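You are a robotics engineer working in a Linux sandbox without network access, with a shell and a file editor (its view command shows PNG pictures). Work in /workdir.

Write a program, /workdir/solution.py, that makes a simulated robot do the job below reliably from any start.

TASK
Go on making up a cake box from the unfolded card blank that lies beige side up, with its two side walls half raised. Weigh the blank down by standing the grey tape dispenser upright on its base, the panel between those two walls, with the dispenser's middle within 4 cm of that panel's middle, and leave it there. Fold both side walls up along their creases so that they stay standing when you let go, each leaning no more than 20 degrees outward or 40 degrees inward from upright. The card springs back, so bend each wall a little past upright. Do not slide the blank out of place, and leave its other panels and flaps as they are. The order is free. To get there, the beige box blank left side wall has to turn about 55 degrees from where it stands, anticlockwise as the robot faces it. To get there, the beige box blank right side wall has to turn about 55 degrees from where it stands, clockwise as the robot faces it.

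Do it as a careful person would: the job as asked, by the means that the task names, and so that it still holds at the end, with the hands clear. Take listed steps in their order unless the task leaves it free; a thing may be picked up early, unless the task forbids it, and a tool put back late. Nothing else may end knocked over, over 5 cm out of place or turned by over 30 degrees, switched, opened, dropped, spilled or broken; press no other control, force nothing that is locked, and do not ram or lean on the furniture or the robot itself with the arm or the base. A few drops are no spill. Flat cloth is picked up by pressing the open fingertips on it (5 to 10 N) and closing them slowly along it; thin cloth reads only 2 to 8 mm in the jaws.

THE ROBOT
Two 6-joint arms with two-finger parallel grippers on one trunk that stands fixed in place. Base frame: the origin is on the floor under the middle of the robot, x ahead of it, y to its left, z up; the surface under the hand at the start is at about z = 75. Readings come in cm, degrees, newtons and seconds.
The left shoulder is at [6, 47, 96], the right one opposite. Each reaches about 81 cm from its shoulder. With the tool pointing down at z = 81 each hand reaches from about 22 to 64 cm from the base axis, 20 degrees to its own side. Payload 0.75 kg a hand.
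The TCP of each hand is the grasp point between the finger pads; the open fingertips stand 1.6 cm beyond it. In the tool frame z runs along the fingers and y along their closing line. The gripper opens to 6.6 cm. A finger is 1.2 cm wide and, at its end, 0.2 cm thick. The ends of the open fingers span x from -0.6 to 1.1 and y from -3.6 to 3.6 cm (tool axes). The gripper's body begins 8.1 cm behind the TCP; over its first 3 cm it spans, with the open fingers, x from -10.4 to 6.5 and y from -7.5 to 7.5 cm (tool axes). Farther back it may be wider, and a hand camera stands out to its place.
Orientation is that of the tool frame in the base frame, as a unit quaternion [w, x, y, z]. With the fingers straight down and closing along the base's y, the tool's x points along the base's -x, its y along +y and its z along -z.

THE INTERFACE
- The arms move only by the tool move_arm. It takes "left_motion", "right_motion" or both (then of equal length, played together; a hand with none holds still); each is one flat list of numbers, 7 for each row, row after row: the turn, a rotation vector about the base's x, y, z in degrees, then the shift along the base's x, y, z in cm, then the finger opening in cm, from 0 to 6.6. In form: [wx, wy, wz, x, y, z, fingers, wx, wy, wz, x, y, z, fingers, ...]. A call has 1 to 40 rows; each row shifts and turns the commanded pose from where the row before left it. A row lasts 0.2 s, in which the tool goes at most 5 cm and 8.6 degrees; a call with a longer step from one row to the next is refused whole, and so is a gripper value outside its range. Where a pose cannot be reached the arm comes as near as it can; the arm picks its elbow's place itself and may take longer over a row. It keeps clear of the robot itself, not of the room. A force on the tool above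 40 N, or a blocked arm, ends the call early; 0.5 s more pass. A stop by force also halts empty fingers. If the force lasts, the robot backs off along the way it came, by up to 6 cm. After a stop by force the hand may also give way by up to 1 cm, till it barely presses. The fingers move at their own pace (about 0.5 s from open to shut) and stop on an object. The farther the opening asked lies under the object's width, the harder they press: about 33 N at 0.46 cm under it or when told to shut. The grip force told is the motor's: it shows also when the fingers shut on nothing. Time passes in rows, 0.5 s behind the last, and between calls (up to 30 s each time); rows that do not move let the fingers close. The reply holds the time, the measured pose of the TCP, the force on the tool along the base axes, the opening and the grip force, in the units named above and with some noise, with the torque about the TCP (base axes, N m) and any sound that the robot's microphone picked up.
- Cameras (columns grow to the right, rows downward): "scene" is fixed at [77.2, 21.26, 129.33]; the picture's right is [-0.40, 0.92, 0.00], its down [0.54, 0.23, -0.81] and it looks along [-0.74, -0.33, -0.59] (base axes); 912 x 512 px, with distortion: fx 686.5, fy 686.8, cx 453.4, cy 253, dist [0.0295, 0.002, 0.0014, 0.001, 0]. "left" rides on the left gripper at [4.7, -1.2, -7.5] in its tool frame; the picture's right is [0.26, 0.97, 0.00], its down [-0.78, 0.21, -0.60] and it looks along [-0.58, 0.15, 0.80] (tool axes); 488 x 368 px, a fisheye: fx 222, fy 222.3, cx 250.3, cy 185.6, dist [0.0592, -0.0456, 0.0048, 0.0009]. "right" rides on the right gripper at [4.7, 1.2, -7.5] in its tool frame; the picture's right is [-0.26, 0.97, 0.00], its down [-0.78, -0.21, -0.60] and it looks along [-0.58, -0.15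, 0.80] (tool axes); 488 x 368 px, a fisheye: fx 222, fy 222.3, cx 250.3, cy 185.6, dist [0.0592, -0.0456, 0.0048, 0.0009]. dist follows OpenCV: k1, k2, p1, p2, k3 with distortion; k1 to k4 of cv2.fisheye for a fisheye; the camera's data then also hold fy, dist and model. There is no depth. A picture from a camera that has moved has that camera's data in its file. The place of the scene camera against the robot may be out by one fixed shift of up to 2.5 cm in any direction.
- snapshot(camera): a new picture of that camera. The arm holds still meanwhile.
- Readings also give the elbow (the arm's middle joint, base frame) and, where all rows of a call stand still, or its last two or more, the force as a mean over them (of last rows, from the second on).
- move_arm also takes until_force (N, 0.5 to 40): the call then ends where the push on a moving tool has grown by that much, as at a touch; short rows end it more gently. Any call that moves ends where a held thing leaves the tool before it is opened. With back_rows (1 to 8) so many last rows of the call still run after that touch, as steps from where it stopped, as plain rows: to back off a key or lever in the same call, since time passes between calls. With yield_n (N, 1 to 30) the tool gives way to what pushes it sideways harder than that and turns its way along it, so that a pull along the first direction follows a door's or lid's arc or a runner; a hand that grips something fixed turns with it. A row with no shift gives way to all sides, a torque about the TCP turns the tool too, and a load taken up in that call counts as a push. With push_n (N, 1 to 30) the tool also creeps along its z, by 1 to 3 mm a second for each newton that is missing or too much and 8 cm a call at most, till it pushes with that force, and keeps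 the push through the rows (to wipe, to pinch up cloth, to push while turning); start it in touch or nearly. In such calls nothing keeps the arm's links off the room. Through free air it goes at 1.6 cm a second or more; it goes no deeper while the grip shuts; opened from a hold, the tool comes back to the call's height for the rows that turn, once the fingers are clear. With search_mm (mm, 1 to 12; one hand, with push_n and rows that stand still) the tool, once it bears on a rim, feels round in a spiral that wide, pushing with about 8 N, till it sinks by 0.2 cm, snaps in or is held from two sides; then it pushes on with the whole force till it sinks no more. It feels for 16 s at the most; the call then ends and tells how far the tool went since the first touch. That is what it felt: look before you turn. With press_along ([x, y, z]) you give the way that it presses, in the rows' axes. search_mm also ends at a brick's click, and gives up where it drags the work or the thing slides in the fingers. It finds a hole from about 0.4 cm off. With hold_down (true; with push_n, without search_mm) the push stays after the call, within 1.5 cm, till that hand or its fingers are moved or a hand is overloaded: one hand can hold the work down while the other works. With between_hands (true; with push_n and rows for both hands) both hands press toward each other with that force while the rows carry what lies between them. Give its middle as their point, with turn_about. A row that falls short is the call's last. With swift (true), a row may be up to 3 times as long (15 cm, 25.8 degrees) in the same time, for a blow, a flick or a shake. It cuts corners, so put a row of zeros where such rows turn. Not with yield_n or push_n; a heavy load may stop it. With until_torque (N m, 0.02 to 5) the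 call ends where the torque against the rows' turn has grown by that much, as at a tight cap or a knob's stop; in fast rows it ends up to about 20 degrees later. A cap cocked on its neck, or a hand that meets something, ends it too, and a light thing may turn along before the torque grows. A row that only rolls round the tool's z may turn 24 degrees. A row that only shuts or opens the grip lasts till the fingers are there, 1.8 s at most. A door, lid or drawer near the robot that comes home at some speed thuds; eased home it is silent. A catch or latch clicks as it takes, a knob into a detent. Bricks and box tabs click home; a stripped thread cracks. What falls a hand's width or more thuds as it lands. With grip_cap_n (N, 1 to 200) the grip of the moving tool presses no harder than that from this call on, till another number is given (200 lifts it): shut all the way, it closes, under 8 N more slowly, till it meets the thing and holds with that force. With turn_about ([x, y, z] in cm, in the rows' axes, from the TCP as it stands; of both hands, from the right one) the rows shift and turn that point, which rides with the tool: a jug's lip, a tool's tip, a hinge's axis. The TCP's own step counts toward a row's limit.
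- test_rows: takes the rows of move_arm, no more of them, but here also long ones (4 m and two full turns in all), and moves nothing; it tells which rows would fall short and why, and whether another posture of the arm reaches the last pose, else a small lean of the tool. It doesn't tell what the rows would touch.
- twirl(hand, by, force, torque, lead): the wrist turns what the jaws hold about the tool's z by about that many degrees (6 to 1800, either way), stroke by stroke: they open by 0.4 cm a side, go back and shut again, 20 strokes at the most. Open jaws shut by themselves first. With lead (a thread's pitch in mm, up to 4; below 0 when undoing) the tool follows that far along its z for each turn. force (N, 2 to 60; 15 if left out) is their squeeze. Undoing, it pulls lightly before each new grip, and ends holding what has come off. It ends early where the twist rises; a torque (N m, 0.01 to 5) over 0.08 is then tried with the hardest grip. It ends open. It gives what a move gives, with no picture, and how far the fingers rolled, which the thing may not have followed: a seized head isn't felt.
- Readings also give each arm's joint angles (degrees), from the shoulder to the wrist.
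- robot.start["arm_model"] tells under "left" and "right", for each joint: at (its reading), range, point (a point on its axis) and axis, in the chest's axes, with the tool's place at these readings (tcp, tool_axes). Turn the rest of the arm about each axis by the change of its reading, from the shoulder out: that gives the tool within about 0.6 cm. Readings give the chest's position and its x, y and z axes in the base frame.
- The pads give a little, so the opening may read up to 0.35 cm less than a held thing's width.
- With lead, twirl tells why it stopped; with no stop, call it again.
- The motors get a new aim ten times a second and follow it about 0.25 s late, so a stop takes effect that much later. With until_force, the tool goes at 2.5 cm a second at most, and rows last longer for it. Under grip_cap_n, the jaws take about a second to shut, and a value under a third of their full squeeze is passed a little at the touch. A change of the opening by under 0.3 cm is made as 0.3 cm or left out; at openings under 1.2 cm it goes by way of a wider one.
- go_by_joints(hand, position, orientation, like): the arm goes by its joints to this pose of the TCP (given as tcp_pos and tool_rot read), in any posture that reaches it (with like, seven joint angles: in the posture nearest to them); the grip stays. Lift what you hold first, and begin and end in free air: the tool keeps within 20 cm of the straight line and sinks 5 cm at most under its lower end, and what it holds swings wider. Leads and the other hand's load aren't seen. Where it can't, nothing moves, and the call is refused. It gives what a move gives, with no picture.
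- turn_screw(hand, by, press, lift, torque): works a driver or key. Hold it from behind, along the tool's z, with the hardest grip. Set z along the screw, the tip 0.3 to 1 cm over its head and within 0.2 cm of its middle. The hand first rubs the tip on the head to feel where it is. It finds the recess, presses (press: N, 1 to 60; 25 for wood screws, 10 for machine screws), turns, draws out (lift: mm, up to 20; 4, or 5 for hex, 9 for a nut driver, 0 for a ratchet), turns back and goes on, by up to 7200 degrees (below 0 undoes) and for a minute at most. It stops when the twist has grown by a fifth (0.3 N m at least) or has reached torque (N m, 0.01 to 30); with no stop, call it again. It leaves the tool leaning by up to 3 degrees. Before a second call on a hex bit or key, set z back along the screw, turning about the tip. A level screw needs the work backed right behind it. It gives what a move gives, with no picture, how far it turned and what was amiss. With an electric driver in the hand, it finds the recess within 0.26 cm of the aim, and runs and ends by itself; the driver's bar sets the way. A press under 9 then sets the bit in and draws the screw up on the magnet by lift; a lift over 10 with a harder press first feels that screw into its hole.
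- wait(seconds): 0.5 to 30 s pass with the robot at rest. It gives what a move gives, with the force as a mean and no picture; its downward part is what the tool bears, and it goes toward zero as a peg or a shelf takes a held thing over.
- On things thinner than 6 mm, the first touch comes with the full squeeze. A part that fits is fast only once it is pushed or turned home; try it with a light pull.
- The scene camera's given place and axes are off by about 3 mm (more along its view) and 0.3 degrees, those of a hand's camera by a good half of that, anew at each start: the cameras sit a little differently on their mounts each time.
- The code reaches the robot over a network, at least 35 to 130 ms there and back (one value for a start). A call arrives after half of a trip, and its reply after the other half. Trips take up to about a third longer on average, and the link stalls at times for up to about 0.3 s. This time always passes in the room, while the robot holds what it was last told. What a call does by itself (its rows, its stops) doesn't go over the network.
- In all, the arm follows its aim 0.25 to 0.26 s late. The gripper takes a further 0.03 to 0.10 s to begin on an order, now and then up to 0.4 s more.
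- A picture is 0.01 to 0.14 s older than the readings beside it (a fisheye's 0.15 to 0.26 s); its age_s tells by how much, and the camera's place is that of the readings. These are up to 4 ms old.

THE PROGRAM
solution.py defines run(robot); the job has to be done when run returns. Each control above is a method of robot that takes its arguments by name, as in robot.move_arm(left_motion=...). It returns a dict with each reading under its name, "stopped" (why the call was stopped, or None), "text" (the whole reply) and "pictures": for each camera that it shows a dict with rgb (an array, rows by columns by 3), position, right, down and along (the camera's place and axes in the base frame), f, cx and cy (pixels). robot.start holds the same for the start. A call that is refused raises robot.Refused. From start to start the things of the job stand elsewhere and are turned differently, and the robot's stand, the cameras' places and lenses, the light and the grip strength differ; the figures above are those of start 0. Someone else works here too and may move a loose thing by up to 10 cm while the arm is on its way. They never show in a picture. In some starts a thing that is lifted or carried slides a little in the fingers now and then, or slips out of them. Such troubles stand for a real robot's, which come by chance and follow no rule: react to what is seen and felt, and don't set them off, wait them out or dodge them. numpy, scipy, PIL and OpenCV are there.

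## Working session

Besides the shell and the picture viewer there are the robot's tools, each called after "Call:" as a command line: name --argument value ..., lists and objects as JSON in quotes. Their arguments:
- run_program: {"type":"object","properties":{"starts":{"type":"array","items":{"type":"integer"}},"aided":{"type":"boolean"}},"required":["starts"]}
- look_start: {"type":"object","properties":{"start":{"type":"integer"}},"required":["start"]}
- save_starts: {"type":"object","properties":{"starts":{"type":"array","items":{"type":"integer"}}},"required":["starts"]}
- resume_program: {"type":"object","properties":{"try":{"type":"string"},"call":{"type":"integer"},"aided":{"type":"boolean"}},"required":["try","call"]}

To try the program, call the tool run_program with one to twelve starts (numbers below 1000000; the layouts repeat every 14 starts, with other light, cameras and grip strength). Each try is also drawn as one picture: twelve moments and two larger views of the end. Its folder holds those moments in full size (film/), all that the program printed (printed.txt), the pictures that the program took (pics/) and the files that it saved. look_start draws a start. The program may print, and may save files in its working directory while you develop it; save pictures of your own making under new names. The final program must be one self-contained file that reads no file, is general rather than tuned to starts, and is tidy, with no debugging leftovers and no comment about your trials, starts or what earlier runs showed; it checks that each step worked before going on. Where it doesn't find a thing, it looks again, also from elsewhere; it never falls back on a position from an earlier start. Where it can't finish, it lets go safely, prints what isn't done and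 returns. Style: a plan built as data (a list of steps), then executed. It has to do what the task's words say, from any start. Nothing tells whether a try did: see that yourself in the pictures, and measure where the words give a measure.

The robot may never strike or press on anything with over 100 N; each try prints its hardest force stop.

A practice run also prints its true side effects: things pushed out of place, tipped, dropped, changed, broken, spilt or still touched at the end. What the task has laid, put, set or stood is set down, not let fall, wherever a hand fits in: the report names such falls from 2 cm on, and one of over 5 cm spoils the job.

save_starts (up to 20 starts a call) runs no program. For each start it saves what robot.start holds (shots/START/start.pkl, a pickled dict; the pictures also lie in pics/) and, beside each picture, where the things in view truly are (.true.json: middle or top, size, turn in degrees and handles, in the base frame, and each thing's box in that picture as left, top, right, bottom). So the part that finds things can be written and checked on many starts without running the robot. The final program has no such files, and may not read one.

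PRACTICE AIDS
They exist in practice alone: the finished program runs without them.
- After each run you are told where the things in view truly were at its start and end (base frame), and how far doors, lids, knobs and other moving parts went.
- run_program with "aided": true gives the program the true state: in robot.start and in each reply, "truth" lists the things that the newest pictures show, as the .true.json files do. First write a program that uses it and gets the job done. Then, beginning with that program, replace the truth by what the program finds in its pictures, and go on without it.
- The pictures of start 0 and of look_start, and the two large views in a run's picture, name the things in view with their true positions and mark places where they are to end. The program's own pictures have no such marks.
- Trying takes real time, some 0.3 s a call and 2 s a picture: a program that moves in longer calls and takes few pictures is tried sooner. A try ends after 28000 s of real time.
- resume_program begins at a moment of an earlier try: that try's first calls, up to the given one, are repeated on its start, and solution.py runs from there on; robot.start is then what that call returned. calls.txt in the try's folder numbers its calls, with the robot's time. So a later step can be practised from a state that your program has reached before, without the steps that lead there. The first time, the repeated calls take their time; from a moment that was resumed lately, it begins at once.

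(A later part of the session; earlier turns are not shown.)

```bash
cd /workdir && cat src/a_model.py src/c_arm.py
```

```text
"""Weigh a cake-box blank down with the tape dispenser and fold up its side walls.

Shape models of the blank and the dispenser are fitted to the yellow edges in the
pictures. A fit to a hand camera's picture also tells where that hand truly is, which
the joint readings give only roughly. Lengths are in cm, angles in degrees.
"""
import functools
import itertools
from collections import Counter, namedtuple

import cv2
import numpy as np
from scipy import ndimage
from scipy.spatial.transform import Rotation

TABLE = 75.0
UP = np.array([0.0, 0.0, 1.0])
HANDS = ("right", "left")
SIDE = {"right": -1, "left": 1}


def turn(yaw=0.0, pitch=0.0, roll=0.0):
    return Rotation.from_euler("ZYX", [yaw, pitch, roll], degrees=True).as_matrix()


def from_rotvec(vector):
    return Rotation.from_rotvec(vector, degrees=True).as_matrix()


def to_rotvec(matrix):
    return Rotation.from_matrix(matrix).as_rotvec(degrees=True)


def frame(position=(0, 0, 0), rotation=np.eye(3)):
    pose = np.eye(4)
    pose[:3, :3], pose[:3, 3] = rotation, position
    return pose


def apply(pose, points):
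    return np.asarray(points, float) @ pose[:3, :3].T + pose[:3, 3]


def unit(vectors):
    return vectors / (np.linalg.norm(vectors, axis=-1, keepdims=True) + 1e-12)


def wrap(angle):
    return (angle + 180.0) % 360.0 - 180.0


# ---------------------------------------------------------------- shapes

PLAIN, YELLOW, HIDDEN = 0, 1, 2


class Mesh:
    """Convex faces, each with the look of its front (anticlockwise) and of its back."""

    def __init__(self, faces):
        self.points = np.vstack([corners for corners, _, _ in faces])
        triangles, looks, edges, first = [], [], [], 0
        for corners, front, back in faces:
            n = len(corners)
            triangles += [(first, first + i, first + i + 1) for i in range(1, n - 1)]
            looks += [(front, back)] * (n - 2)
            edges += [(first + i, first + (i + 1) % n) for i in range(n)]
            first += n
        self.triangles, self.looks, self.edges = map(np.array, (triangles, looks, edges))

    def cast(self, origin, rays):
        """For each ray, the look of the first face that it meets, its distance, and the index of one of its points."""
        a, b, c = (self.points[self.triangles[:, i]] - origin for i in range(3))
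        volume = np.einsum("ij,ij->i", a, np.cross(b, c))
        sign = np.sign(volume)[:, None]
        u, v, w = (rays @ (sign * np.cross(p, q)).T for p, q in ((b, c), (c, a), (a, b)))
        inside = (u >= 0) & (v >= 0) & (w >= 0) & (np.abs(volume) > 1e-9)
        distance = np.where(inside, np.abs(volume) / np.maximum(u + v + w, 1e-12), np.inf)
        hit, nearest = distance.argmin(1), distance.min(1)
        look = self.looks[hit, (volume[hit] > 0).astype(int)]
        met = np.isfinite(nearest)
        return np.where(met, look, PLAIN), nearest, np.where(met, self.triangles[hit, 0], -1)


# The blank's frame: origin under the middle of its base, x toward the lid.
BASE_X, BASE_Y, WALL, CARD = 6.1, 6.9, 6.73, 0.08
FRONT_ANGLE = 11.5  # how far the springy front wall stands up when nothing rests on it
HOOK_ARC = [(3.3 - 3.2 * np.sin(t), WALL - 3.3 * np.cos(t)) for t in np.linspace(0, np.pi / 2, 5)]
HOOK = ([(0.1, 0), (WALL, 0), (WALL, WALL), HOOK_ARC[0]], [(WALL, WALL)] + HOOK_ARC[::-1])
DUST_FLAP = [(0, 0), (12.1, 0), (6.3, 6.15), (5.3, 6.15)]


def panel(pose, outline, side=1):
    corners = apply(pose, [(x, side * y, 0) for x, y in outline])
    normal = np.cross(corners[1] - corners[0], corners[2] - corners[0])
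    return (corners, YELLOW, PLAIN) if normal @ pose[:3, 2] > 0 else (corners, PLAIN, YELLOW)


def rectangle(x0, x1, y0, y1):
    return [(x0, y0), (x1, y0), (x1, y1), (x0, y1)]


@functools.lru_cache
def resting_panels(front_angle):
    """The faces and corner points of all panels but the side walls."""
    back = frame((BASE_X, 0, CARD))
    front = frame((-BASE_X, 0, CARD), turn(180, -front_angle))
    lid = back @ frame((WALL, 0, 0))
    tuck = lid @ frame((11.9, 0, 0), turn(0, -24))
    faces = [panel(frame((0, 0, CARD)), rectangle(-BASE_X, BASE_X, -BASE_Y, BASE_Y)),
             panel(back, rectangle(0, WALL, -7, 7)), panel(front, rectangle(0, WALL, -7, 7)),
             panel(lid, rectangle(0, 11.9, -6.8, 6.8)), panel(tuck, [(0, -6.8), (2.1, -6.4), (2.1, 6.4), (0, 6.8)])]
    for wall, side, angle in ((back, 1, 8.6), (back, -1, 5.6), (front, 1, 6.5), (front, -1, 10.5)):
        hinge = wall @ frame((0, 7 * side, 0), turn(roll=side * angle))
        faces += [panel(hinge, part, side) for part in HOOK]
    for side in (1, -1):
        faces.append(panel(lid @ frame((0, 6.8 * side, 0), turn(roll=side * 163.6)), DUST_FLAP, side))
    return faces, Mesh(faces).points


def side_wall(side, angle):
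    hinge = frame((0, side * BASE_Y, CARD), turn(roll=side * angle))
    return panel(hinge, rectangle(-BASE_X, BASE_X, 0, WALL), side)


def prism(outline, y0, y1, look):
    """A convex outline in x and z, drawn out along y."""
    near, far = (np.array([(x, y, z) for x, z in outline], float) for y in (y0, y1))
    rim = [np.array([near[i - 1], near[i], far[i], far[i - 1]]) for i in range(len(outline))]
    return [(corners, look, look) for corners in [near, far] + rim]


def circle(x, z, radius, n):
    return [(x + radius * np.cos(t), z + radius * np.sin(t)) for t in np.arange(n) * 2 * np.pi / n]


# The dispenser's frame: origin under its middle, x from the cutter toward the roll.
DISPENSER_X, DISPENSER_Y = 7.5, 2.9
CHEEK = [(-7.4, 5.4), (-6.1, 5.5), (-4.3, 3.4), (-1.0, 3.5), (3.3, 5.3), (6.3, 3.6), (7.45, 1.8)]
ROLL_X, ROLL_Z, ROLL_R, TAPE_Y = 2.7, 4.03, 3.25, 0.96
STRIP = [(-6.63, 5.68), (2.4, 7.24)]


def dispenser_faces():
    faces = prism(circle(ROLL_X, ROLL_Z, ROLL_R, 20), -TAPE_Y, TAPE_Y, YELLOW)
    faces += prism(STRIP, -TAPE_Y, TAPE_Y, YELLOW)[2:3]
    faces += prism(rectangle(-7.4, 7.4, 0, 1.6), -2.1, 2.1, PLAIN)
    faces += prism(rectangle(-7.3, -6.0, 1.6, 5.4), -2.1, 2.1, PLAIN)
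    for side in (1, -1):
        faces += prism(circle(ROLL_X, ROLL_Z, 1.6, 8), side * TAPE_Y, side * 2.1, PLAIN)
        for (x0, z0), (x1, z1) in zip(CHEEK, CHEEK[1:]):
            faces += prism([(x0, 0), (x1, 0), (x1, z1), (x0, z0)], side * 2.1, side * DISPENSER_Y, PLAIN)
    return faces


# The outline of an open finger's end as the hand's camera sees it, in the tool's frame.
FINGER_END = np.array([(-0.58, 3.4, -0.8), (-0.25, 3.4, 1.6), (0.75, 3.4, 1.6), (0.8, 3.6, 1.6), (1.38, 4.8, -0.8)])


def finger_faces(opening):
    """Wedges that enclose the fingers, in the tool's frame."""
    faces = []
    for side in (1, -1):
        tip, root = (np.array([(x, side * (opening / 2 + y), z) for x, y in outline])
                     for outline, z in ((rectangle(-0.6, 1.1, -0.2, 0.7), 2.0),
                                        (rectangle(-2.0, 3.3, -0.2, 5.0), -6.0)))
        faces += [(np.array([tip[i - 1], tip[i], root[i], root[i - 1]]), HIDDEN, HIDDEN) for i in range(4)]
    return faces


def placed(pose, faces):
    return [(apply(pose, corners), front, back) for corners, front, back in faces]


DISPENSER = dispenser_faces()
DISPENSER_POINTS = Mesh(DISPENSER).points
CHEEK_RIMS = np.array([(x, side * DISPENSER_Y, z) for side in (1, -1)
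                       for x, z in np.linspace(CHEEK[:-1], CHEEK[1:], 5).reshape(-1, 2)])


# ---------------------------------------------------------------- arms and cameras

OPEN, SHUT = 6.6, 0.0
FINGERTIP = np.array([-0.25, 0.0, 1.6])  # the leading edge of the fingertips, in the tool's frame
TRAVEL_Z = TABLE + 14.0
JOINTS = [0, 1, 3, 4, 5, 6]
SLACK = np.array([0.15, 0.0, 0.4, 0.15, 0.25, 0.0])  # how far friction lets a moving joint trail its command
SLACK_PER_CM = np.array([0.0, 0.022, 0.0, 0.0, 0.0, 0.0])  # and how that grows with the reach
PLATFORM_X, PLATFORM_Z = 18.0, 85.0  # the edge of the robot's own platform, with a margin
HAND_CORNERS = [(6.5, -2.5, -7.5), (6.5, 2.5, -7.5), (3, -7.5, -8), (3, 7.5, -8), (-3, -7.5, -8), (-3, 7.5, -8),
                (-10.4, -3, -8), (-10.4, 3, -8), (2, -7, -5), (2, 7, -5)]


class Trouble(Exception):
    """A step did not work out."""


def tool_pose(position, yaw, lean=0.0):
    """The fingers point down and, by the lean, along the heading yaw; they close across it."""
    return frame(position, turn(yaw, -lean) @ np.diag([-1.0, 1.0, -1.0]))


def heading(pose):
    return np.degrees(np.arctan2(-pose[0, 1], pose[1, 1]))


def raised(pose, height):
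    return frame(height * UP) @ pose


def way(start, end):
    """The rotation vector and the shift from one pose to another."""
    return np.r_[to_rotvec(end[:3, :3] @ start[:3, :3].T), end[:3, 3] - start[:3, 3]]


def stepped(pose, step):
    return frame(pose[:3, 3] + step[3:], from_rotvec(step[:3]) @ pose[:3, :3])


def corner(one, other, opposite):
    """The angle between two sides of a triangle, in radians."""
    return np.arccos(np.clip((one ** 2 + other ** 2 - opposite ** 2) / (2 * one * other), -1, 1))


def divided(poses, turn_step, shift_step):
    """The way through the poses as steps of at most that size."""
    steps = []
    for start, end in zip(poses, poses[1:]):
        step = way(start, end)
        n = int(max(np.linalg.norm(step[:3]) / turn_step, np.linalg.norm(step[3:]) / shift_step)) + 1
        steps += [step / n] * n
    return steps


class SceneCamera:
    doubt = (0.3, 0.3, 0.3, 0.01, 0.01, 1.5)

    def __init__(self, robot):
        self.robot, self.error = robot, np.zeros(6)

    def view(self):
        return View(self.robot.snapshot(camera="scene")["pictures"]["scene"])


class Arm:
    """One arm with its camera, driven in true poses rather than in those the joints read."""

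    doubt = (3.0, 3.0, 3.0, 0.5, 0.5, 0.5)

    def __init__(self, robot, hand):
        self.robot, self.hand, self.reply, self.opening = robot, hand, robot.start, OPEN
        self.error = np.zeros(6)  # the way from the read pose to the true one
        self.read = self.command = self.read_pose()
        self.mount = np.linalg.inv(self.read) @ camera_pose(robot.start["pictures"][hand])
        self.mount_error = np.zeros(3)
        self.play = np.zeros(6)  # where each joint stands in its slack, from -1 to 1
        self.lift_lever = 50.5  # the longest lever at which the shoulder can raise the dispenser
        self.stretch_cost = 0.16  # near full stretch, the joints' friction reads as a force that may stop the arm
        self.model = robot.start["arm_model"][hand]
        self.pivots = np.vstack([self.model["point"], self.model["tcp"]]) + robot.start["chest position"]
        self.upper, self.fore, self.length = np.linalg.norm(np.diff(self.pivots[1::2], axis=0), axis=1)

    def reading(self, name):
        return np.array(self.reply[f"{self.hand}_{name}"])

    def read_pose(self):
        return frame(self.reading("tcp_pos"), Rotation.from_quat(np.roll(self.reading("tool_rot"), -1)).as_matrix())

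    @property
    def pose(self):
        return stepped(self.read, self.error)

    @property
    def holding(self):
        """Whether the fingers are shut on the dispenser's body."""
        return self.opening == SHUT and abs(self.reading("gripper_width") - 2 * DISPENSER_Y) < 0.5

    def view(self):
        picture = self.robot.snapshot(camera=self.hand)["pictures"][self.hand]
        self.read = camera_pose(picture) @ np.linalg.inv(self.mount)
        picture = {**picture, "position": picture["position"] - self.read[:3, :3] @ self.mount_error}
        return View(picture, self.read, float(self.reading("gripper_width")))

    def wrist(self, poses):
        return poses[..., :3, 3] - self.length * poses[..., :3, 2] - self.pivots[1]

    def strain(self, poses):
        """How hard poses are to reach: infinitely so at full stretch, the wrist's limits or the robot's platform."""
        axes = from_rotvec(-self.error[:3]) @ poses[:, :3, :3]
        wrist = poses[:, :3, 3] - self.error[3:] - self.length * axes[..., 2] - self.pivots[1]
        span = np.linalg.norm(wrist, axis=1, keepdims=True)
        sideways = unit(np.cross(UP, wrist))
        droop = corner(self.fore, span, self.upper)
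        forearm = (np.cos(droop) * wrist + np.sin(droop) * np.cross(sideways, wrist)) / span
        hinge = unit(np.cross(forearm, axes[..., 2]))
        cosines = np.sum([hinge * sideways, forearm * axes[..., 2], hinge * axes[..., 1]], axis=2)
        roll, bend, twist = np.degrees(np.arccos(np.clip(cosines, -1, 1)))
        x, _, z = np.moveaxis(poses[:, :3, :3] @ np.transpose(HAND_CORNERS) + poses[:, :3, 3:], 1, 0)
        spare = self.upper + self.fore - span[:, 0]
        possible = ((spare > 2.5) & (spare < 38) & (roll < 85) & (bend > 17) & (bend < 105) & (twist < 160)
                    & ((x > PLATFORM_X) | (z > PLATFORM_Z)).all(1))
        return np.where(possible, self.stretch_cost * np.maximum(10.5 - spare, 0) ** 4, np.inf)

    def outward(self, poses):
        return unit(self.wrist(poses) * (1, 1, 0))

    def lever(self, poses):
        """How far out the weight of the arm and of its load hangs from the shoulder."""
        middle = 0.56 * self.wrist(poses) + 0.44 * (poses[..., :3, 3] - self.pivots[1])
        return (middle * self.outward(poses)).sum(-1)

    def elevation(self, poses):
        """How steeply the upper arm stands."""
        wrist = self.wrist(poses)
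        span = np.linalg.norm(wrist, axis=-1)
        return np.degrees(np.arcsin(wrist[..., 2] / span) + corner(self.upper, span, self.fore))

    def carries(self, path):
        """Whether the arm can take the dispenser along a path: far out, its shoulder can hold it but not raise it."""
        rising = np.diff(self.elevation(path)) > 0.3
        return np.isfinite(self.strain(path)).all() and (self.lever(path[:-1])[rising] <= self.lift_lever).all()

    def elbow_lift(self, pose, height):
        """The pose raised by the elbow alone, which also takes it farther out."""
        poses = np.array([frame(height * UP + out * self.outward(pose)) @ pose for out in np.linspace(0, height, 30)])
        return poses[np.abs(self.elevation(poses) - self.elevation(pose)).argmin()]

    def swing(self, start, end):
        """Poses from start to end that turn the way round which the wrist allows."""
        bearings = [np.degrees(np.arctan2(*self.wrist(pose)[1::-1])) for pose in (start, end)]
        first, last = (bearing + wrap(heading(pose) - bearing) for pose, bearing in zip((start, end), bearings))
        spin = np.r_[(last - first) * UP, 0, 0, 0]
        rest = way(start, stepped(end, -spin))
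        shares = np.linspace(0, 1, 2 + int(max(abs(last - first) / 25, np.linalg.norm(rest[3:]) / 7)))[1:]
        return [stepped(stepped(start, share * rest), share * spin) for share in shares]

    def linkage(self, angles):
        """At these joint angles: the tool's motion for a degree of each joint, and for its slack."""
        moved, axes, pivots = np.eye(4), [], []
        for i, angle in zip(JOINTS, angles):
            axes.append(moved[:3, :3] @ self.model["axis"][i])
            pivots.append(apply(moved, self.pivots[i]))
            rotation = from_rotvec((angle - self.model["at"][i]) * axes[-1])
            moved = frame(pivots[-1], rotation) @ frame(-pivots[-1]) @ moved
        jacobian = np.hstack([axes, np.radians(np.cross(axes, apply(moved, self.pivots[-1]) - pivots))]).T
        return jacobian, jacobian * (SLACK + SLACK_PER_CM * np.linalg.norm(pivots[4] - pivots[1]))

    def drive(self, commands, speed=3.5, rest=1):
        """Run through commanded poses at speed cm a row."""
        steps = divided([self.command] + commands, 7.5, speed) + [np.zeros(6)] * rest
        for first in range(0, len(steps), 40):
            rows = [float(value) for step in steps[first:first + 40] for value in (*step, self.opening)]
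            self.reply = self.robot.move_arm(**{self.hand + "_motion": rows})
            self.read = self.read_pose()
            if self.reply["stopped"]:
                self.command, self.play = self.read, np.zeros(6)
                raise Trouble(f"the {self.hand} arm was {self.reply['stopped']}")
            for step in steps[first:first + 40]:
                self.command = stepped(self.command, step)

    def move(self, poses, speed=1.2):
        """Go through true poses. The command leads by the arm's present sag and by each joint's slack."""
        angles, pose, commands = self.reading("joint angles")[JOINTS], self.read, []
        jacobian, slack = self.linkage(angles)
        sag = way(self.read, self.command) - slack @ self.play
        for step in divided([pose] + [stepped(goal, -self.error) for goal in poses], 14, 6):
            turns = np.linalg.lstsq(jacobian, step, rcond=0.01)[0]
            play = np.clip(self.play + turns / 0.12, -1, 1)
            if np.linalg.norm(slack[3:] @ (play - self.play)) > 0.5:
                commands.append(stepped(pose, sag + slack @ play))
            self.play, angles, pose = play, angles + turns, stepped(pose, step)
            jacobian, slack = self.linkage(angles)
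            commands.append(stepped(pose, sag + slack @ play))
        self.drive(commands, speed)

    def grip(self, opening):
        self.opening = opening
        self.drive([], rest=4)

    def rise(self):
        """Lift the hand straight up above the things on the table, and then out of a far reach."""
        missing = TRAVEL_Z - self.pose[2, 3]
        if missing > 2:
            self.move([raised(self.pose, max(missing - 3, 0)), self.drawn_in(raised(self.pose, missing))], speed=1.8)

    def travel(self, pose):
        """Take the empty hand to a pose, upright and above everything on the table."""
        self.rise()
        step = way(self.pose, pose)
        if np.linalg.norm(step[:3]) < 25 and np.linalg.norm(step[3:5]) < 3:
            self.move([pose], speed=2.5)
            return
        start, end = (tool_pose((*p[:2, 3], max(p[2, 3], TRAVEL_Z + 1)), heading(p)) for p in (self.pose, pose))
        start, end = (self.drawn_in(p) for p in (start, end))
        self.move([start] + self.swing(start, end) + [raised(pose, max(0, TRAVEL_Z - pose[2, 3])), pose], speed=3.5)

    def drawn_in(self, pose):
        """The pose, brought as much nearer to the shoulder as an easy reach asks."""
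        return frame(-self.outward(pose) * max(0, np.linalg.norm(self.wrist(pose)[:2]) - 50)) @ pose

    def park(self):
        pose = tool_pose((28, 44 * SIDE[self.hand], TABLE + 22), -30 * SIDE[self.hand])
        if np.linalg.norm(way(self.pose, pose)[3:]) > 4:
            self.travel(pose)
```

```bash
cd /workdir && cat src/b_vision.py; cat src/z_log.py; cat t47.py
```

```text
# ---------------------------------------------------------------- vision
# A state is a dict with "blank" (x, y, yaw), "tip" (how far the blank is tipped up about a side
# crease), "walls" (the angles from flat of the walls on the robot's right and left), "front" (that
# of the front wall), "dispenser" (x, y, z, yaw, pitch, roll) and "camera" (the rotation vector and
# shift that correct its pose).


def blank_pose(state):
    x, y, yaw = state["blank"]
    return frame((x, y, TABLE), turn(yaw))


def tipped_pose(state):
    """The blank's pose while a dispenser that stands on one of its side walls levers it up."""
    rotation = turn(roll=state["tip"][0])
    return blank_pose(state) @ frame(BASE_Y * abs(rotation[2, 1]) * UP, rotation)


def dispenser_pose(state):
    return frame(state["dispenser"][:3], turn(*state["dispenser"][3:]))


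def dispenser_state(pose):
    return np.r_[pose[:3, 3], Rotation.from_matrix(pose[:3, :3]).as_euler("ZYX", degrees=True)]


def parts(state):
    """The name, pose, faces and corner points of each part that a state holds."""
    found = []
    if "blank" in state:
        pose = tipped_pose(state)
        found.append(("blank", pose, *resting_panels(*state["front"])))
        for hand, angle in zip(HANDS, state["walls"]):
            face = side_wall(SIDE[hand], angle)
            found.append((hand + " wall", pose, [face], face[0]))
    if "dispenser" in state:
        found.append(("dispenser", dispenser_pose(state), DISPENSER, DISPENSER_POINTS))
    return found


def white_balanced(rgb):
    image = cv2.GaussianBlur(rgb.astype(np.float32), (0, 0), 0.7)
    pixels = image[::4, ::4].reshape(-1, 3)
    pixels = pixels[(pixels.min(1) > 30) & (pixels.max(1) < 245) & (np.ptp(pixels, axis=1) < 0.25 * pixels.max(1))]
    return image / np.median(pixels / pixels.mean(1, keepdims=True), axis=0) if len(pixels) > 200 else image


def camera_pose(picture):
    axes = np.column_stack([picture[axis] for axis in ("right", "down", "along")])
    return frame(picture["position"], Rotation.from_matrix(axes).as_matrix())


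class View:
    """One picture. Its pose is corrected about a pivot: the TCP, or the fixed camera itself."""

    def __init__(self, picture, tool=None, opening=None):
        self.lens = picture
        self.pose = camera_pose(picture)
        image = white_balanced(picture["rgb"])
        red, green, blue = cv2.split(image)
        self.chroma = np.clip(np.minimum(green - blue - 0.4 * np.maximum(red - green, 0), red - blue), 0, None)
        self.yellow = np.clip((self.chroma / (green + 40) - 0.07) / 0.06, 0, 1)
        self.green = np.clip(((green - red) / (green + 20) - 0.1) / 0.15, 0, 1)
        self.coloured = np.clip((np.ptp(image, axis=2) / (image.max(2) + 20) - 0.15) / 0.15, 0, 1)
        self.pivot = (self.pose if tool is None else tool)[:3, 3]
        self.fingers = [] if tool is None else placed(tool, finger_faces(opening))
        self.range = np.inf if tool is None else 20.0  # how far round the pivot things show clearly enough

    def correction(self, state):
        rotation = from_rotvec(state["camera"][:3])
        return frame(self.pivot + state["camera"][3:] - rotation @ self.pivot, rotation)

    def camera(self, state):
        return self.correction(state) @ self.pose

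    def project(self, state, points):
        """The pixels of points; those that the lens cannot see land far outside the picture."""
        x, y, z = np.moveaxis(apply(np.linalg.inv(self.camera(state)), points), -1, 0)
        k, radius = self.lens["dist"], np.hypot(x, y) + 1e-9
        angle = np.arctan2(radius, z)
        if self.lens["model"] == "fisheye":
            scale = angle * np.polyval([k[3], k[2], k[1], k[0], 1], angle ** 2) / radius
            u, v, seen = x * scale, y * scale, angle < 1.07
        else:
            x, y = x / np.maximum(z, 1e-3), y / np.maximum(z, 1e-3)
            r2 = x * x + y * y
            scale = np.polyval([k[4], k[1], k[0], 1], r2)
            u = x * scale + 2 * k[2] * x * y + k[3] * (r2 + 2 * x * x)
            v = y * scale + 2 * k[3] * x * y + k[2] * (r2 + 2 * y * y)
            seen = angle < 1.0
        pixels = np.stack([self.lens["f"] * u + self.lens["cx"], self.lens["fy"] * v + self.lens["cy"]], -1)
        return np.where(seen[..., None], pixels, -1000.0)

    def contains(self, pixels, margin=3):
        return ((pixels > margin) & (pixels < np.array(self.yellow.shape[::-1]) - margin)).all(-1)

    def mesh(self, state):
        """All that the state and the fingers put in view, and the part of each point."""
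        faces, names = [], []
        for name, pose, own, points in parts(state):
            faces += placed(pose, own)
            names += [name] * len(points)
        return Mesh(faces + placed(self.correction(state), self.fingers)), np.array(names)

    def expects(self, state, points, part):
        """The look that the picture should have toward each point, and whether it is that of this part."""
        (mesh, names), eye = self.mesh(state), self.camera(state)[:3, 3]
        look, _, index = mesh.cast(eye, unit(points - eye))
        return look, np.isin(index, np.flatnonzero(names == part))


def sample(image, pixels):
    return ndimage.map_coordinates(image, [pixels[..., 1], pixels[..., 0]], order=1, mode="constant")


class Outline:
    """Points on the models' edges where the picture should change from plain to yellow."""

    def __init__(self, view, state):
        mesh, names = view.mesh(state)
        edges = mesh.edges[mesh.edges[:, 0] < len(names)]
        edges = edges[np.unique(mesh.points[edges].mean(1).round(3), axis=0, return_index=True)[1]]
        eye = view.camera(state)[:3, 3]
        a, b = mesh.points[edges.T]
        seen_lengths = np.linalg.norm(np.cross(unit((a + b) / 2 - eye), b - a), axis=1)
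        seen_angles = np.linalg.norm(unit(b - eye) - unit(a - eye), axis=1)
        counts = np.maximum(1, np.round(np.maximum(seen_lengths / 0.4, seen_angles / 0.06))).astype(int)
        ends = np.repeat(edges, counts, axis=0)
        share = np.concatenate([(np.arange(n) + 0.5) / n for n in counts])[:, None]
        a, b = mesh.points[ends.T]
        to_a, to_b = np.linalg.norm([a - eye, b - eye], axis=2, keepdims=True)
        share = share * to_a / (share * to_a + (1 - share) * to_b)  # evenly spaced as the camera sees them
        offset = a + share * (b - a) - eye
        rays, across = unit(offset), unit(np.cross(offset, b - a)) / view.lens["f"]
        (one, one_depth, _), (other, other_depth, _) = (mesh.cast(eye, rays + s * across) for s in (0.05, -0.05))
        in_front = np.minimum(one_depth, other_depth) > np.linalg.norm(offset, axis=1) - 0.3
        keep = np.flatnonzero((one + other == YELLOW) & in_front)
        for look, s in ((one, 3), (other, -3)):
            beside = rays[keep] + s * across[keep]
            keep = keep[(mesh.cast(eye, beside)[0] == look[keep]) & view.contains(view.project(state, eye + beside))]
        self.view, self.ends, self.share, self.names = view, ends[keep], share[keep], names[ends[keep, 0]]
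        self.distances = np.linalg.norm(offset[keep], axis=1)
        inward = across[keep] * np.where(one[keep] == YELLOW, 1, -1)[:, None]
        self.normals = unit(view.project(state, eye + rays[keep] + inward) - self.pixels(state))

    def pixels(self, state):
        points = np.vstack([apply(pose, own) for _, pose, _, own in parts(state)])
        a, b = points[self.ends.T]
        return self.view.project(state, a + self.share * (b - a))

    def contrast(self, state, reach):
        """How much yellower the picture is inside each point than outside it."""
        pixels, step = self.pixels(state), reach * self.normals
        return sample(self.view.yellow, pixels + step) - sample(self.view.yellow, pixels - step)

    def offsets(self, state, reach):
        """How far along its normal each point lies from a yellow edge, and whether one is there."""
        steps = np.arange(-reach - 3, reach + 3.01, 0.25)
        line = self.pixels(state)[:, None] + steps[:, None] * self.normals[:, None]
        slope = 4 * ndimage.gaussian_filter1d(sample(self.view.chroma, line), 3, axis=1, order=1)[:, 12:-12]
        mask = sample(self.view.yellow, line)
        slope = slope * (mask[:, 24:] - mask[:, :-24] > 0.4)
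        steps = steps[12:-12]
        best = (slope * np.exp(-0.5 * (steps / (reach + 4)) ** 2)).argmax(1)
        return steps[best], (slope.max(1) > 2) & (np.abs(steps[best]) < reach)


def shifted(state, keys, change):
    sizes = np.cumsum([len(state[key]) for key in keys])[:-1]
    return {**state, **{key: state[key] + part for key, part in zip(keys, np.split(change, sizes))}}


def refine(view, prior, spread, state=None, reaches=(10, 6, 4, 3), tie=dict):
    """Fit the entries named in spread (their doubts about the prior) to the picture's edges.

    tie completes a state with the entries that follow from the fitted ones.
    """
    state, keys = state or prior, list(spread)
    sigma = np.concatenate([spread[key] for key in keys]).astype(float)
    for reach in reaches:
        outline = Outline(view, state)
        if len(outline.names) < 8:
            break
        offsets, found = outline.offsets(state, reach)
        pixels = outline.pixels(state)
        slopes = np.column_stack([((outline.pixels(tie(shifted(state, keys, 1e-3 * step))) - pixels)
                                   * outline.normals).sum(1) * 1e3 for step in np.diag(sigma)])
        gone = np.concatenate([state[key] - prior[key] for key in keys]) / sigma
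        change = np.zeros(len(sigma))
        for scale in np.geomspace(reach, reach / 5, 6):
            weights = 0.5 * found / (1 + ((offsets - slopes @ change) / scale) ** 2) ** 1.5
            change = np.linalg.solve(slopes.T * weights @ slopes + np.eye(len(sigma)),
                                     slopes.T * weights @ offsets - gone)
        state = tie(shifted(state, keys, change * sigma))
    return state


def support(view, state):
    """For each part: how many of its outline's points lie on an edge, and their share."""
    outline = Outline(view, state)
    offsets, found = outline.offsets(state, 5)
    good = found & (np.abs(offsets) < np.maximum(2, 0.1 * view.lens["f"] / outline.distances))
    return {name: (int(good[outline.names == name].sum()),
                   good[outline.names == name].sum() / max(1, (outline.names == name).sum()))
            for name, _, _, _ in parts(state)}


def best_fit(view, states):
    return max(states, key=lambda state: sum(count * share for count, share in support(view, state).values()))


def aim(view, state):
    """Turn a hand camera's pose to where the models' outline best parts yellow from plain."""
    outline = Outline(view, state)
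    if len(outline.names) < 8:
        return state
    for step, reach in ((3.0, 8), (1.0, 4)):
        trials = [shifted(state, ["camera"], np.r_[step * np.array(turns), 0, 0, 0])
                  for turns in itertools.product(range(-2, 3), repeat=3)]
        state = max(trials, key=lambda trial: outline.contrast(trial, reach).mean())
    return state


def locate(view, prior, spread):
    """Like refine, for a hand camera whose pose may be several degrees out."""
    return best_fit(view, [refine(view, prior, spread, start) for start in (prior, aim(view, prior))])


def finger_shift(view, tool):
    """How far the open fingers lie from their place in a hand's picture (tool axes), or None."""
    state = {"camera": np.zeros(6)}
    axes = tool[:3, :3].T @ view.pose[:3, :3]
    grid = np.array(list(itertools.product(np.linspace(-1, 1, 15), repeat=3))) * (0.6, 0.6, 1.1) @ axes.T
    shift = np.zeros(3)
    for size, blur in ((1.0, 1.3), (0.2, 0.7)):
        grey = cv2.GaussianBlur(view.lens["rgb"].mean(2), (0, 0), blur)
        shifts, scores = shift + size * grid, []
        for side in (1, -1):
            corners = FINGER_END * (1, side, 1)
            points = np.linspace(corners[[0, 1, 3]], corners[[1, 2, 4]], 10)[1:-1]
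            along = unit(np.diff(view.project(state, apply(tool, points[[0, -1]])), axis=0))
            inward = side * 1.5 * along[..., ::-1] * (-1, 1)
            pixels = view.project(state, apply(tool, points + shifts[:, None, None]))
            scores.append((sample(grey, pixels - inward) - sample(grey, pixels + inward)).mean((1, 2)))
        best = np.argmax(np.sum(scores, axis=0))
        shift = shifts[best]
    return shift if np.min(scores, axis=0)[best] > 15 else None


def blank_probes():
    """Points that look yellow and points that do not, on and round the blank."""
    mesh = Mesh(resting_panels(FRONT_ANGLE)[0] + [side_wall(side, 45) for side in (1, -1)])
    x, y = np.meshgrid(np.arange(-16.0, 31, 1.5), np.arange(-16.5, 17, 1.5))
    eye = 1000 * UP
    rays = unit(np.stack([x, y, 0 * x], -1).reshape(-1, 3) - eye)
    look, distance, _ = mesh.cast(eye, rays)
    points = eye + rays * np.minimum(distance, -eye[2] / rays[:, 2])[:, None]
    near = ndimage.binary_dilation((look == YELLOW).reshape(x.shape), iterations=2).ravel()
    return points[look == YELLOW], points[near & (look != YELLOW)]


def tape_probes():
    """Two choices of points that look yellow and points that do not: for a plain and for any background."""
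    arc = [(x, z) for x, z in circle(ROLL_X, ROLL_Z, ROLL_R, 24) if x > ROLL_X and z > ROLL_Z + 1]
    top = np.array([(x, 0, z) for x, z in [*np.linspace(*STRIP, 12)[1:], *arc]])
    ends = [(-8.0, 0, 5.5), (-9.0, 0, 5.5), (8.0, 0, 4.0), (9.0, 0, 4.0)]
    beside = np.vstack([top + (0, 2.4, 0), top - (0, 2.4, 0), ends])
    body = np.vstack([CHEEK_RIMS[::2] * (0.95, 0.85, 1), CHEEK_RIMS[1::2] * (0.95, 0.85, 0.3)])
    return (top, beside), (top, body)


def peaks(view, state, probes, yaws, count):
    """The places (x, y, yaw) on the table where the probes agree best with the picture."""
    cell, rim = 0.5, 72
    xs, ys = np.arange(15, 70, cell), np.arange(-60, 60, cell)
    x, y = np.meshgrid(*(axis[0] + cell * np.arange(-rim, len(axis) + rim) for axis in (xs, ys)), indexing="ij")
    layers = []
    for z in range(9):
        pixels = view.project(state, np.stack([x, y, 0 * x + TABLE + z], -1))
        layers.append(((sample(view.yellow, pixels) - 0.5) * view.contains(pixels)).astype(np.float32))
    scores = np.zeros((len(yaws), len(xs), len(ys)), np.float32)
    for score, yaw in zip(scores, yaws):
        for points, sign in zip(probes, (1, -1)):
            for i, j, z in np.round(points @ turn(yaw).T / (cell, cell, 1) + (rim, rim, 0)).astype(int):
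                score += layers[z][i:i + len(xs), j:j + len(ys)] * (sign / len(points))
    scores *= np.hypot(xs[:, None] - view.pivot[0], ys - view.pivot[1]) < view.range
    tops = np.argwhere((scores == ndimage.maximum_filter(scores, 7)) & (scores > 0.25))
    tops = sorted(tops, key=lambda top: -scores[tuple(top)])[:count]
    return [(xs[i], ys[j], float(yaws[k])) for k, i, j in tops]


def convincing(count, share, least=20):
    return count >= least and share >= 0.55


def find_blank(view, state, camera_doubt):
    """The state with the blank that a picture shows anywhere on the table, or None."""
    spread, reaches = {"blank": (3, 3, 8), "camera": camera_doubt}, (16, 12, 8, 5, 3)
    for place in peaks(view, state, blank_probes(), np.arange(-180, 180, 5), 3):
        priors = [{**state, "blank": np.array(place), "tip": np.zeros(1), "front": np.array([angle])}
                  for angle in (FRONT_ANGLE, 0.0)]
        fit = best_fit(view, [refine(view, prior, spread, reaches=reaches) for prior in priors])
        tipped = refine(view, priors[0], {**spread, "tip": (5,)}, reaches=(24, 20, *reaches))
        if support(view, tipped)["blank"][1] > support(view, fit)["blank"][1] + 0.15:
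            fit = tipped
        if convincing(*support(view, fit)["blank"], least=60):
            return fit
    return None


def cutter_contrast(view, state):
    """How much lighter the dispenser's cutter end looks than its dark hub."""
    grey = cv2.GaussianBlur(view.lens["rgb"].mean(2), (0, 0), 1.0) + 10
    cutter, hub = (sample(grey, view.project(state, apply(dispenser_pose(state), [(x, y, z), (x, -y, z)])))
                   for x, y, z in ((-6.7, 1.9, 5.4), (ROLL_X, 1.6, 5.6)))
    return (cutter.min() - hub.min()) / (cutter.min() + hub.min()) if min(*cutter, *hub) > 0 else 0.0


def body_colour(view, state):
    """The share of the dispenser's grey body that looks coloured in the picture."""
    points = apply(dispenser_pose(state), np.vstack([CHEEK_RIMS * (0.95, 0.85, share) for share in (0.3, 0.6, 0.95)]))
    pixels, (look, own) = view.project(state, points), view.expects(state, points, "dispenser")
    seen = own & (look == PLAIN) & view.contains(pixels)
    return sample(view.coloured, pixels[seen]).mean() if seen.any() else 1.0


def find_dispenser(view, state, last_place=None):
    """The state with the upright dispenser that a picture shows anywhere on the table, or None."""
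    def standing(x, y, yaw):
        return {**state, "dispenser": np.array([x, y, TABLE, yaw, 0, 0])}

    places = [] if last_place is None else [last_place]
    for probes in tape_probes():
        likely = peaks(view, state, probes, np.arange(-180, 180, 6), 30)
        places += itertools.islice((place for place in likely if body_colour(view, standing(*place)) < 0.5), 7)
    best, best_score, spread = None, 0.0, {"dispenser": (2, 2, 0.15, 12, 0.5, 0.5)}
    for skew in (0, 12, -12):
        for x, y, yaw in places:
            fit = refine(view, standing(x, y, yaw + skew), spread, reaches=(14, 10, 6, 4, 3))
            count, share = support(view, fit)["dispenser"]
            contrast, colour = cutter_contrast(view, fit), body_colour(view, fit)
            score = share + contrast - colour
            if convincing(count, share) and contrast > -0.05 and colour < 0.3 and score > best_score:
                best, best_score = fit, score
        if best_score > 1.0:
            break
    return best


def find_held(view, state):
    """The state with the hand's pose refitted, and the dispenser as it has slid and swivelled between the pads."""
    held = np.linalg.inv(view.correction(state)) @ dispenser_pose(state)
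    pads = apply(np.linalg.inv(held), view.pivot)

    def tie(trial):
        slide = frame(pads + trial["slide"][:3], turn(*trial["slide"][3:])) @ frame(-pads)
        return {**trial, "dispenser": dispenser_state(view.correction(trial) @ held @ slide)}

    outline = Outline(view, state)
    trials = [tie({**state, "slide": np.array([x, 0, z, 0, pitch, 0])})
              for x, z, pitch in itertools.product((-0.8, -0.4, 0, 0.4, 0.8), (0, -0.5, -1, -1.5), range(-20, 21, 5))]
    trials.sort(key=lambda trial: -outline.contrast(trial, 5).sum())
    fits = [refine(view, prior, {"slide": (0.4, 0.08, 0.4, 0.7, 3, 0.7)}, reaches=(20, 14, 10, 6, 4), tie=tie)
            for prior in [{**state, "slide": np.zeros(6)}] + trials[:4]]
    shares = [support(view, fit)["dispenser"][1] for fit in fits]
    fit = fits[np.argmax(shares) if max(shares) > max(0.75, shares[0] + 0.15) else 0]
    return refine(view, fit, {"camera": (1.5, 1.5, 1, 0.5, 0.5, 0.4)}, reaches=(40, 28, 18, 10, 5), tie=tie)


def find_wall(view, state, hand):
    """The state with the wall on that hand's side at the angle that explains the picture best."""
    side, angles = SIDE[hand], np.arange(0.0, 160, 2.5)
    x, radius, angle = np.meshgrid(np.linspace(-5.6, 5.6, 10), (4.5, WALL), np.radians(angles + 1.25))
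    swept = np.stack([x, side * (BASE_Y + radius * np.cos(angle)), radius * np.sin(angle)], -1)
    points = apply(tipped_pose(state), swept.reshape(-1, 3))
    pixels = view.project(state, points)
    yellow, green = ((sample(mask, pixels) - 0.5) * view.contains(pixels) for mask in (view.yellow, view.green))

    def with_angle(angle):
        return {**state, "walls": np.where(np.array(HANDS) == hand, angle, state["walls"])}

    def agreement(angle):
        look, own = view.expects(with_angle(angle), points, hand + " wall")
        return yellow @ (look == YELLOW) + green @ (own & (look == PLAIN))

    return with_angle(max(angles, key=agreement))




import pickle as _pk
np.set_printoptions(precision=2,suppress=True,linewidth=200)
_O=open('out.txt','w')
def _P(*a): print(len(_R.log)-1,*a,file=_O,flush=True)
class _Rec:
    def __init__(s,r): s._r=r; s.start=r.start; s.Refused=r.Refused; s.log=[('start',{},r.start)]
    def __getattr__(s,n):
        def f(**k):
            x=getattr(s._r,n)(**k); s.log.append((n,k,x))
            if n=='move_arm':
                h='left' if 'left_motion' in k else 'right'
                _P('   mv',h[0],x['clock'],x[h+'_tcp_pos'],'F%.0f'%np.linalg.norm(x[h+'_contact_force']),x[h+'_contact_force'][2],'w',x[h+'_gripper_width'],x['stopped'] or '',[l for l in x['text'].split('\n') if 'sound' in l or 'heard' in l] or '')
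            for t in x.get('truth',[]) if n=='snapshot' else []:
                if t['name']=='tape dispenser': _P('   true',t['centre'],t['yaw'],t['tilt'])
            return x
        return f
def _hook(n):
    f=getattr(Job,n)
    def g(s,*a):
        if n=='push_wall': _P(n,a)
        if n=='pick_up': _P(n,a[0].hand,dispenser_state(a[1])[3:5],'->',dispenser_state(np.linalg.inv(blank_pose(s.state))@s.target))
        pre=_pk.dumps((s.state,{h:(x.error,x.mount_error) for h,x in s.arms.items()},s.in_hand,s.scene.error))
        try: r=f(s,*a)
        finally: _S.append((len(_R.log)-1,n,_pk.loads(pre)))
        if n=='look': _P(' look',a[0].hand[0],a[0].error,[(c,round(float(b),2)) for c,b in support(r,{**s.state,'camera':a[0].error}).values()],'rel',(np.linalg.inv(dispenser_pose(s.state))@a[0].pose)[:3,3],'fr',s.state['front'])
        if n=='check_hold': _P(' hold',a[0].error,s.state['dispenser'],'tcp in disp',np.linalg.inv(s.in_hand)[:3,3],np.linalg.inv(s.in_hand)[:3,2])
        if n=='survey': _P('survey',s.state)
        if n=='measure_wall': _P('wall',a,round(r,1))
        if n=='touch_down': _P('touch',dispenser_state(a[0].pose@s.in_hand))
        if n=='calibrate': _P('cal',a,s.arms[a[0]].mount_error,s.arms[a[0]].error,s.state['blank'])
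        return r
    setattr(Job,n,g)
    PLAN[:]=[p._replace(action=g) if p.action is f else p for p in PLAN]
for _n in 'pick_up carry set_down push_wall look check_hold survey measure_wall touch_down calibrate'.split(): _hook(_n)
_mv=Arm.move
def _move(s,poses,speed=1.2):
    _mv(s,poses,speed); _P('      miss',way(poses[-1],s.pose),'span %.1f'%np.linalg.norm(s.wrist(s.read)))
Arm.move=_move
_run=run; _S=[]
def run(robot):
    global _R
    _R=_Rec(robot)
    try: _run(_R)
    finally: _pk.dump(_R.log,open('log.pkl','wb')); _pk.dump(_S,open('states.pkl','wb'))
import os; os.environ['OMP_NUM_THREADS']='1'; os.environ['OPENBLAS_NUM_THREADS']='1'
from vw import *
from pl import *
from multiprocessing import Pool
SP={"camera": Arm.doubt, "dispenser": (1,1,.08,5,.3,.3)}
def both(v,st):
    return [round(float(support(v,locate(v,shifted(st,['dispenser'],np.array([0,0,0,a,0,0.])),SP))['dispenser'][1]),2) for a in (0,180)]
def one(run):
    L,S=views(run); out=[]
    for i,k,(st,arms,ih,se) in S:
        if k!='look' or L[i][0]!='snapshot': continue
        st={a:b for a,b in st.items() if a in('blank','walls','front','dispenser','tip')}; st.setdefault('front',np.array([11.5]))
        v=getview(L,i,arms); rel=(np.linalg.inv(dispenser_pose(st))@v.read)[:3,3]
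        if abs(rel[1])<2.5 and 10.3<rel[2]<13: out.append((*both(v,{**st,'camera':arms[v.hand][0]}),run,i))
    return out
if __name__=='__main__':
    runs=[r.split('/')[1] for r in sorted(glob.glob('runs/0[1-9]*/states.pkl')) if int(r[5:8])>=12]; R=sorted(sum(Pool().map(one,runs),[]),key=lambda r:r[0]-r[1])
    print(len(R),np.mean([r[:2] for r in R],0)); print(*R[:6],sep='\n')
    st=dict(walls=np.array([45.,45]),camera=np.zeros(6),blank=np.array([38.1,12.2,-.18]),tip=np.zeros(1),front=np.array([11.5]),dispenser=np.array([42.7,-14.08,75,120,0,0]))
    print(both(hview2('020_start59',22,'right',6.6,np.array([-.09,-.15,.02])),st))
```

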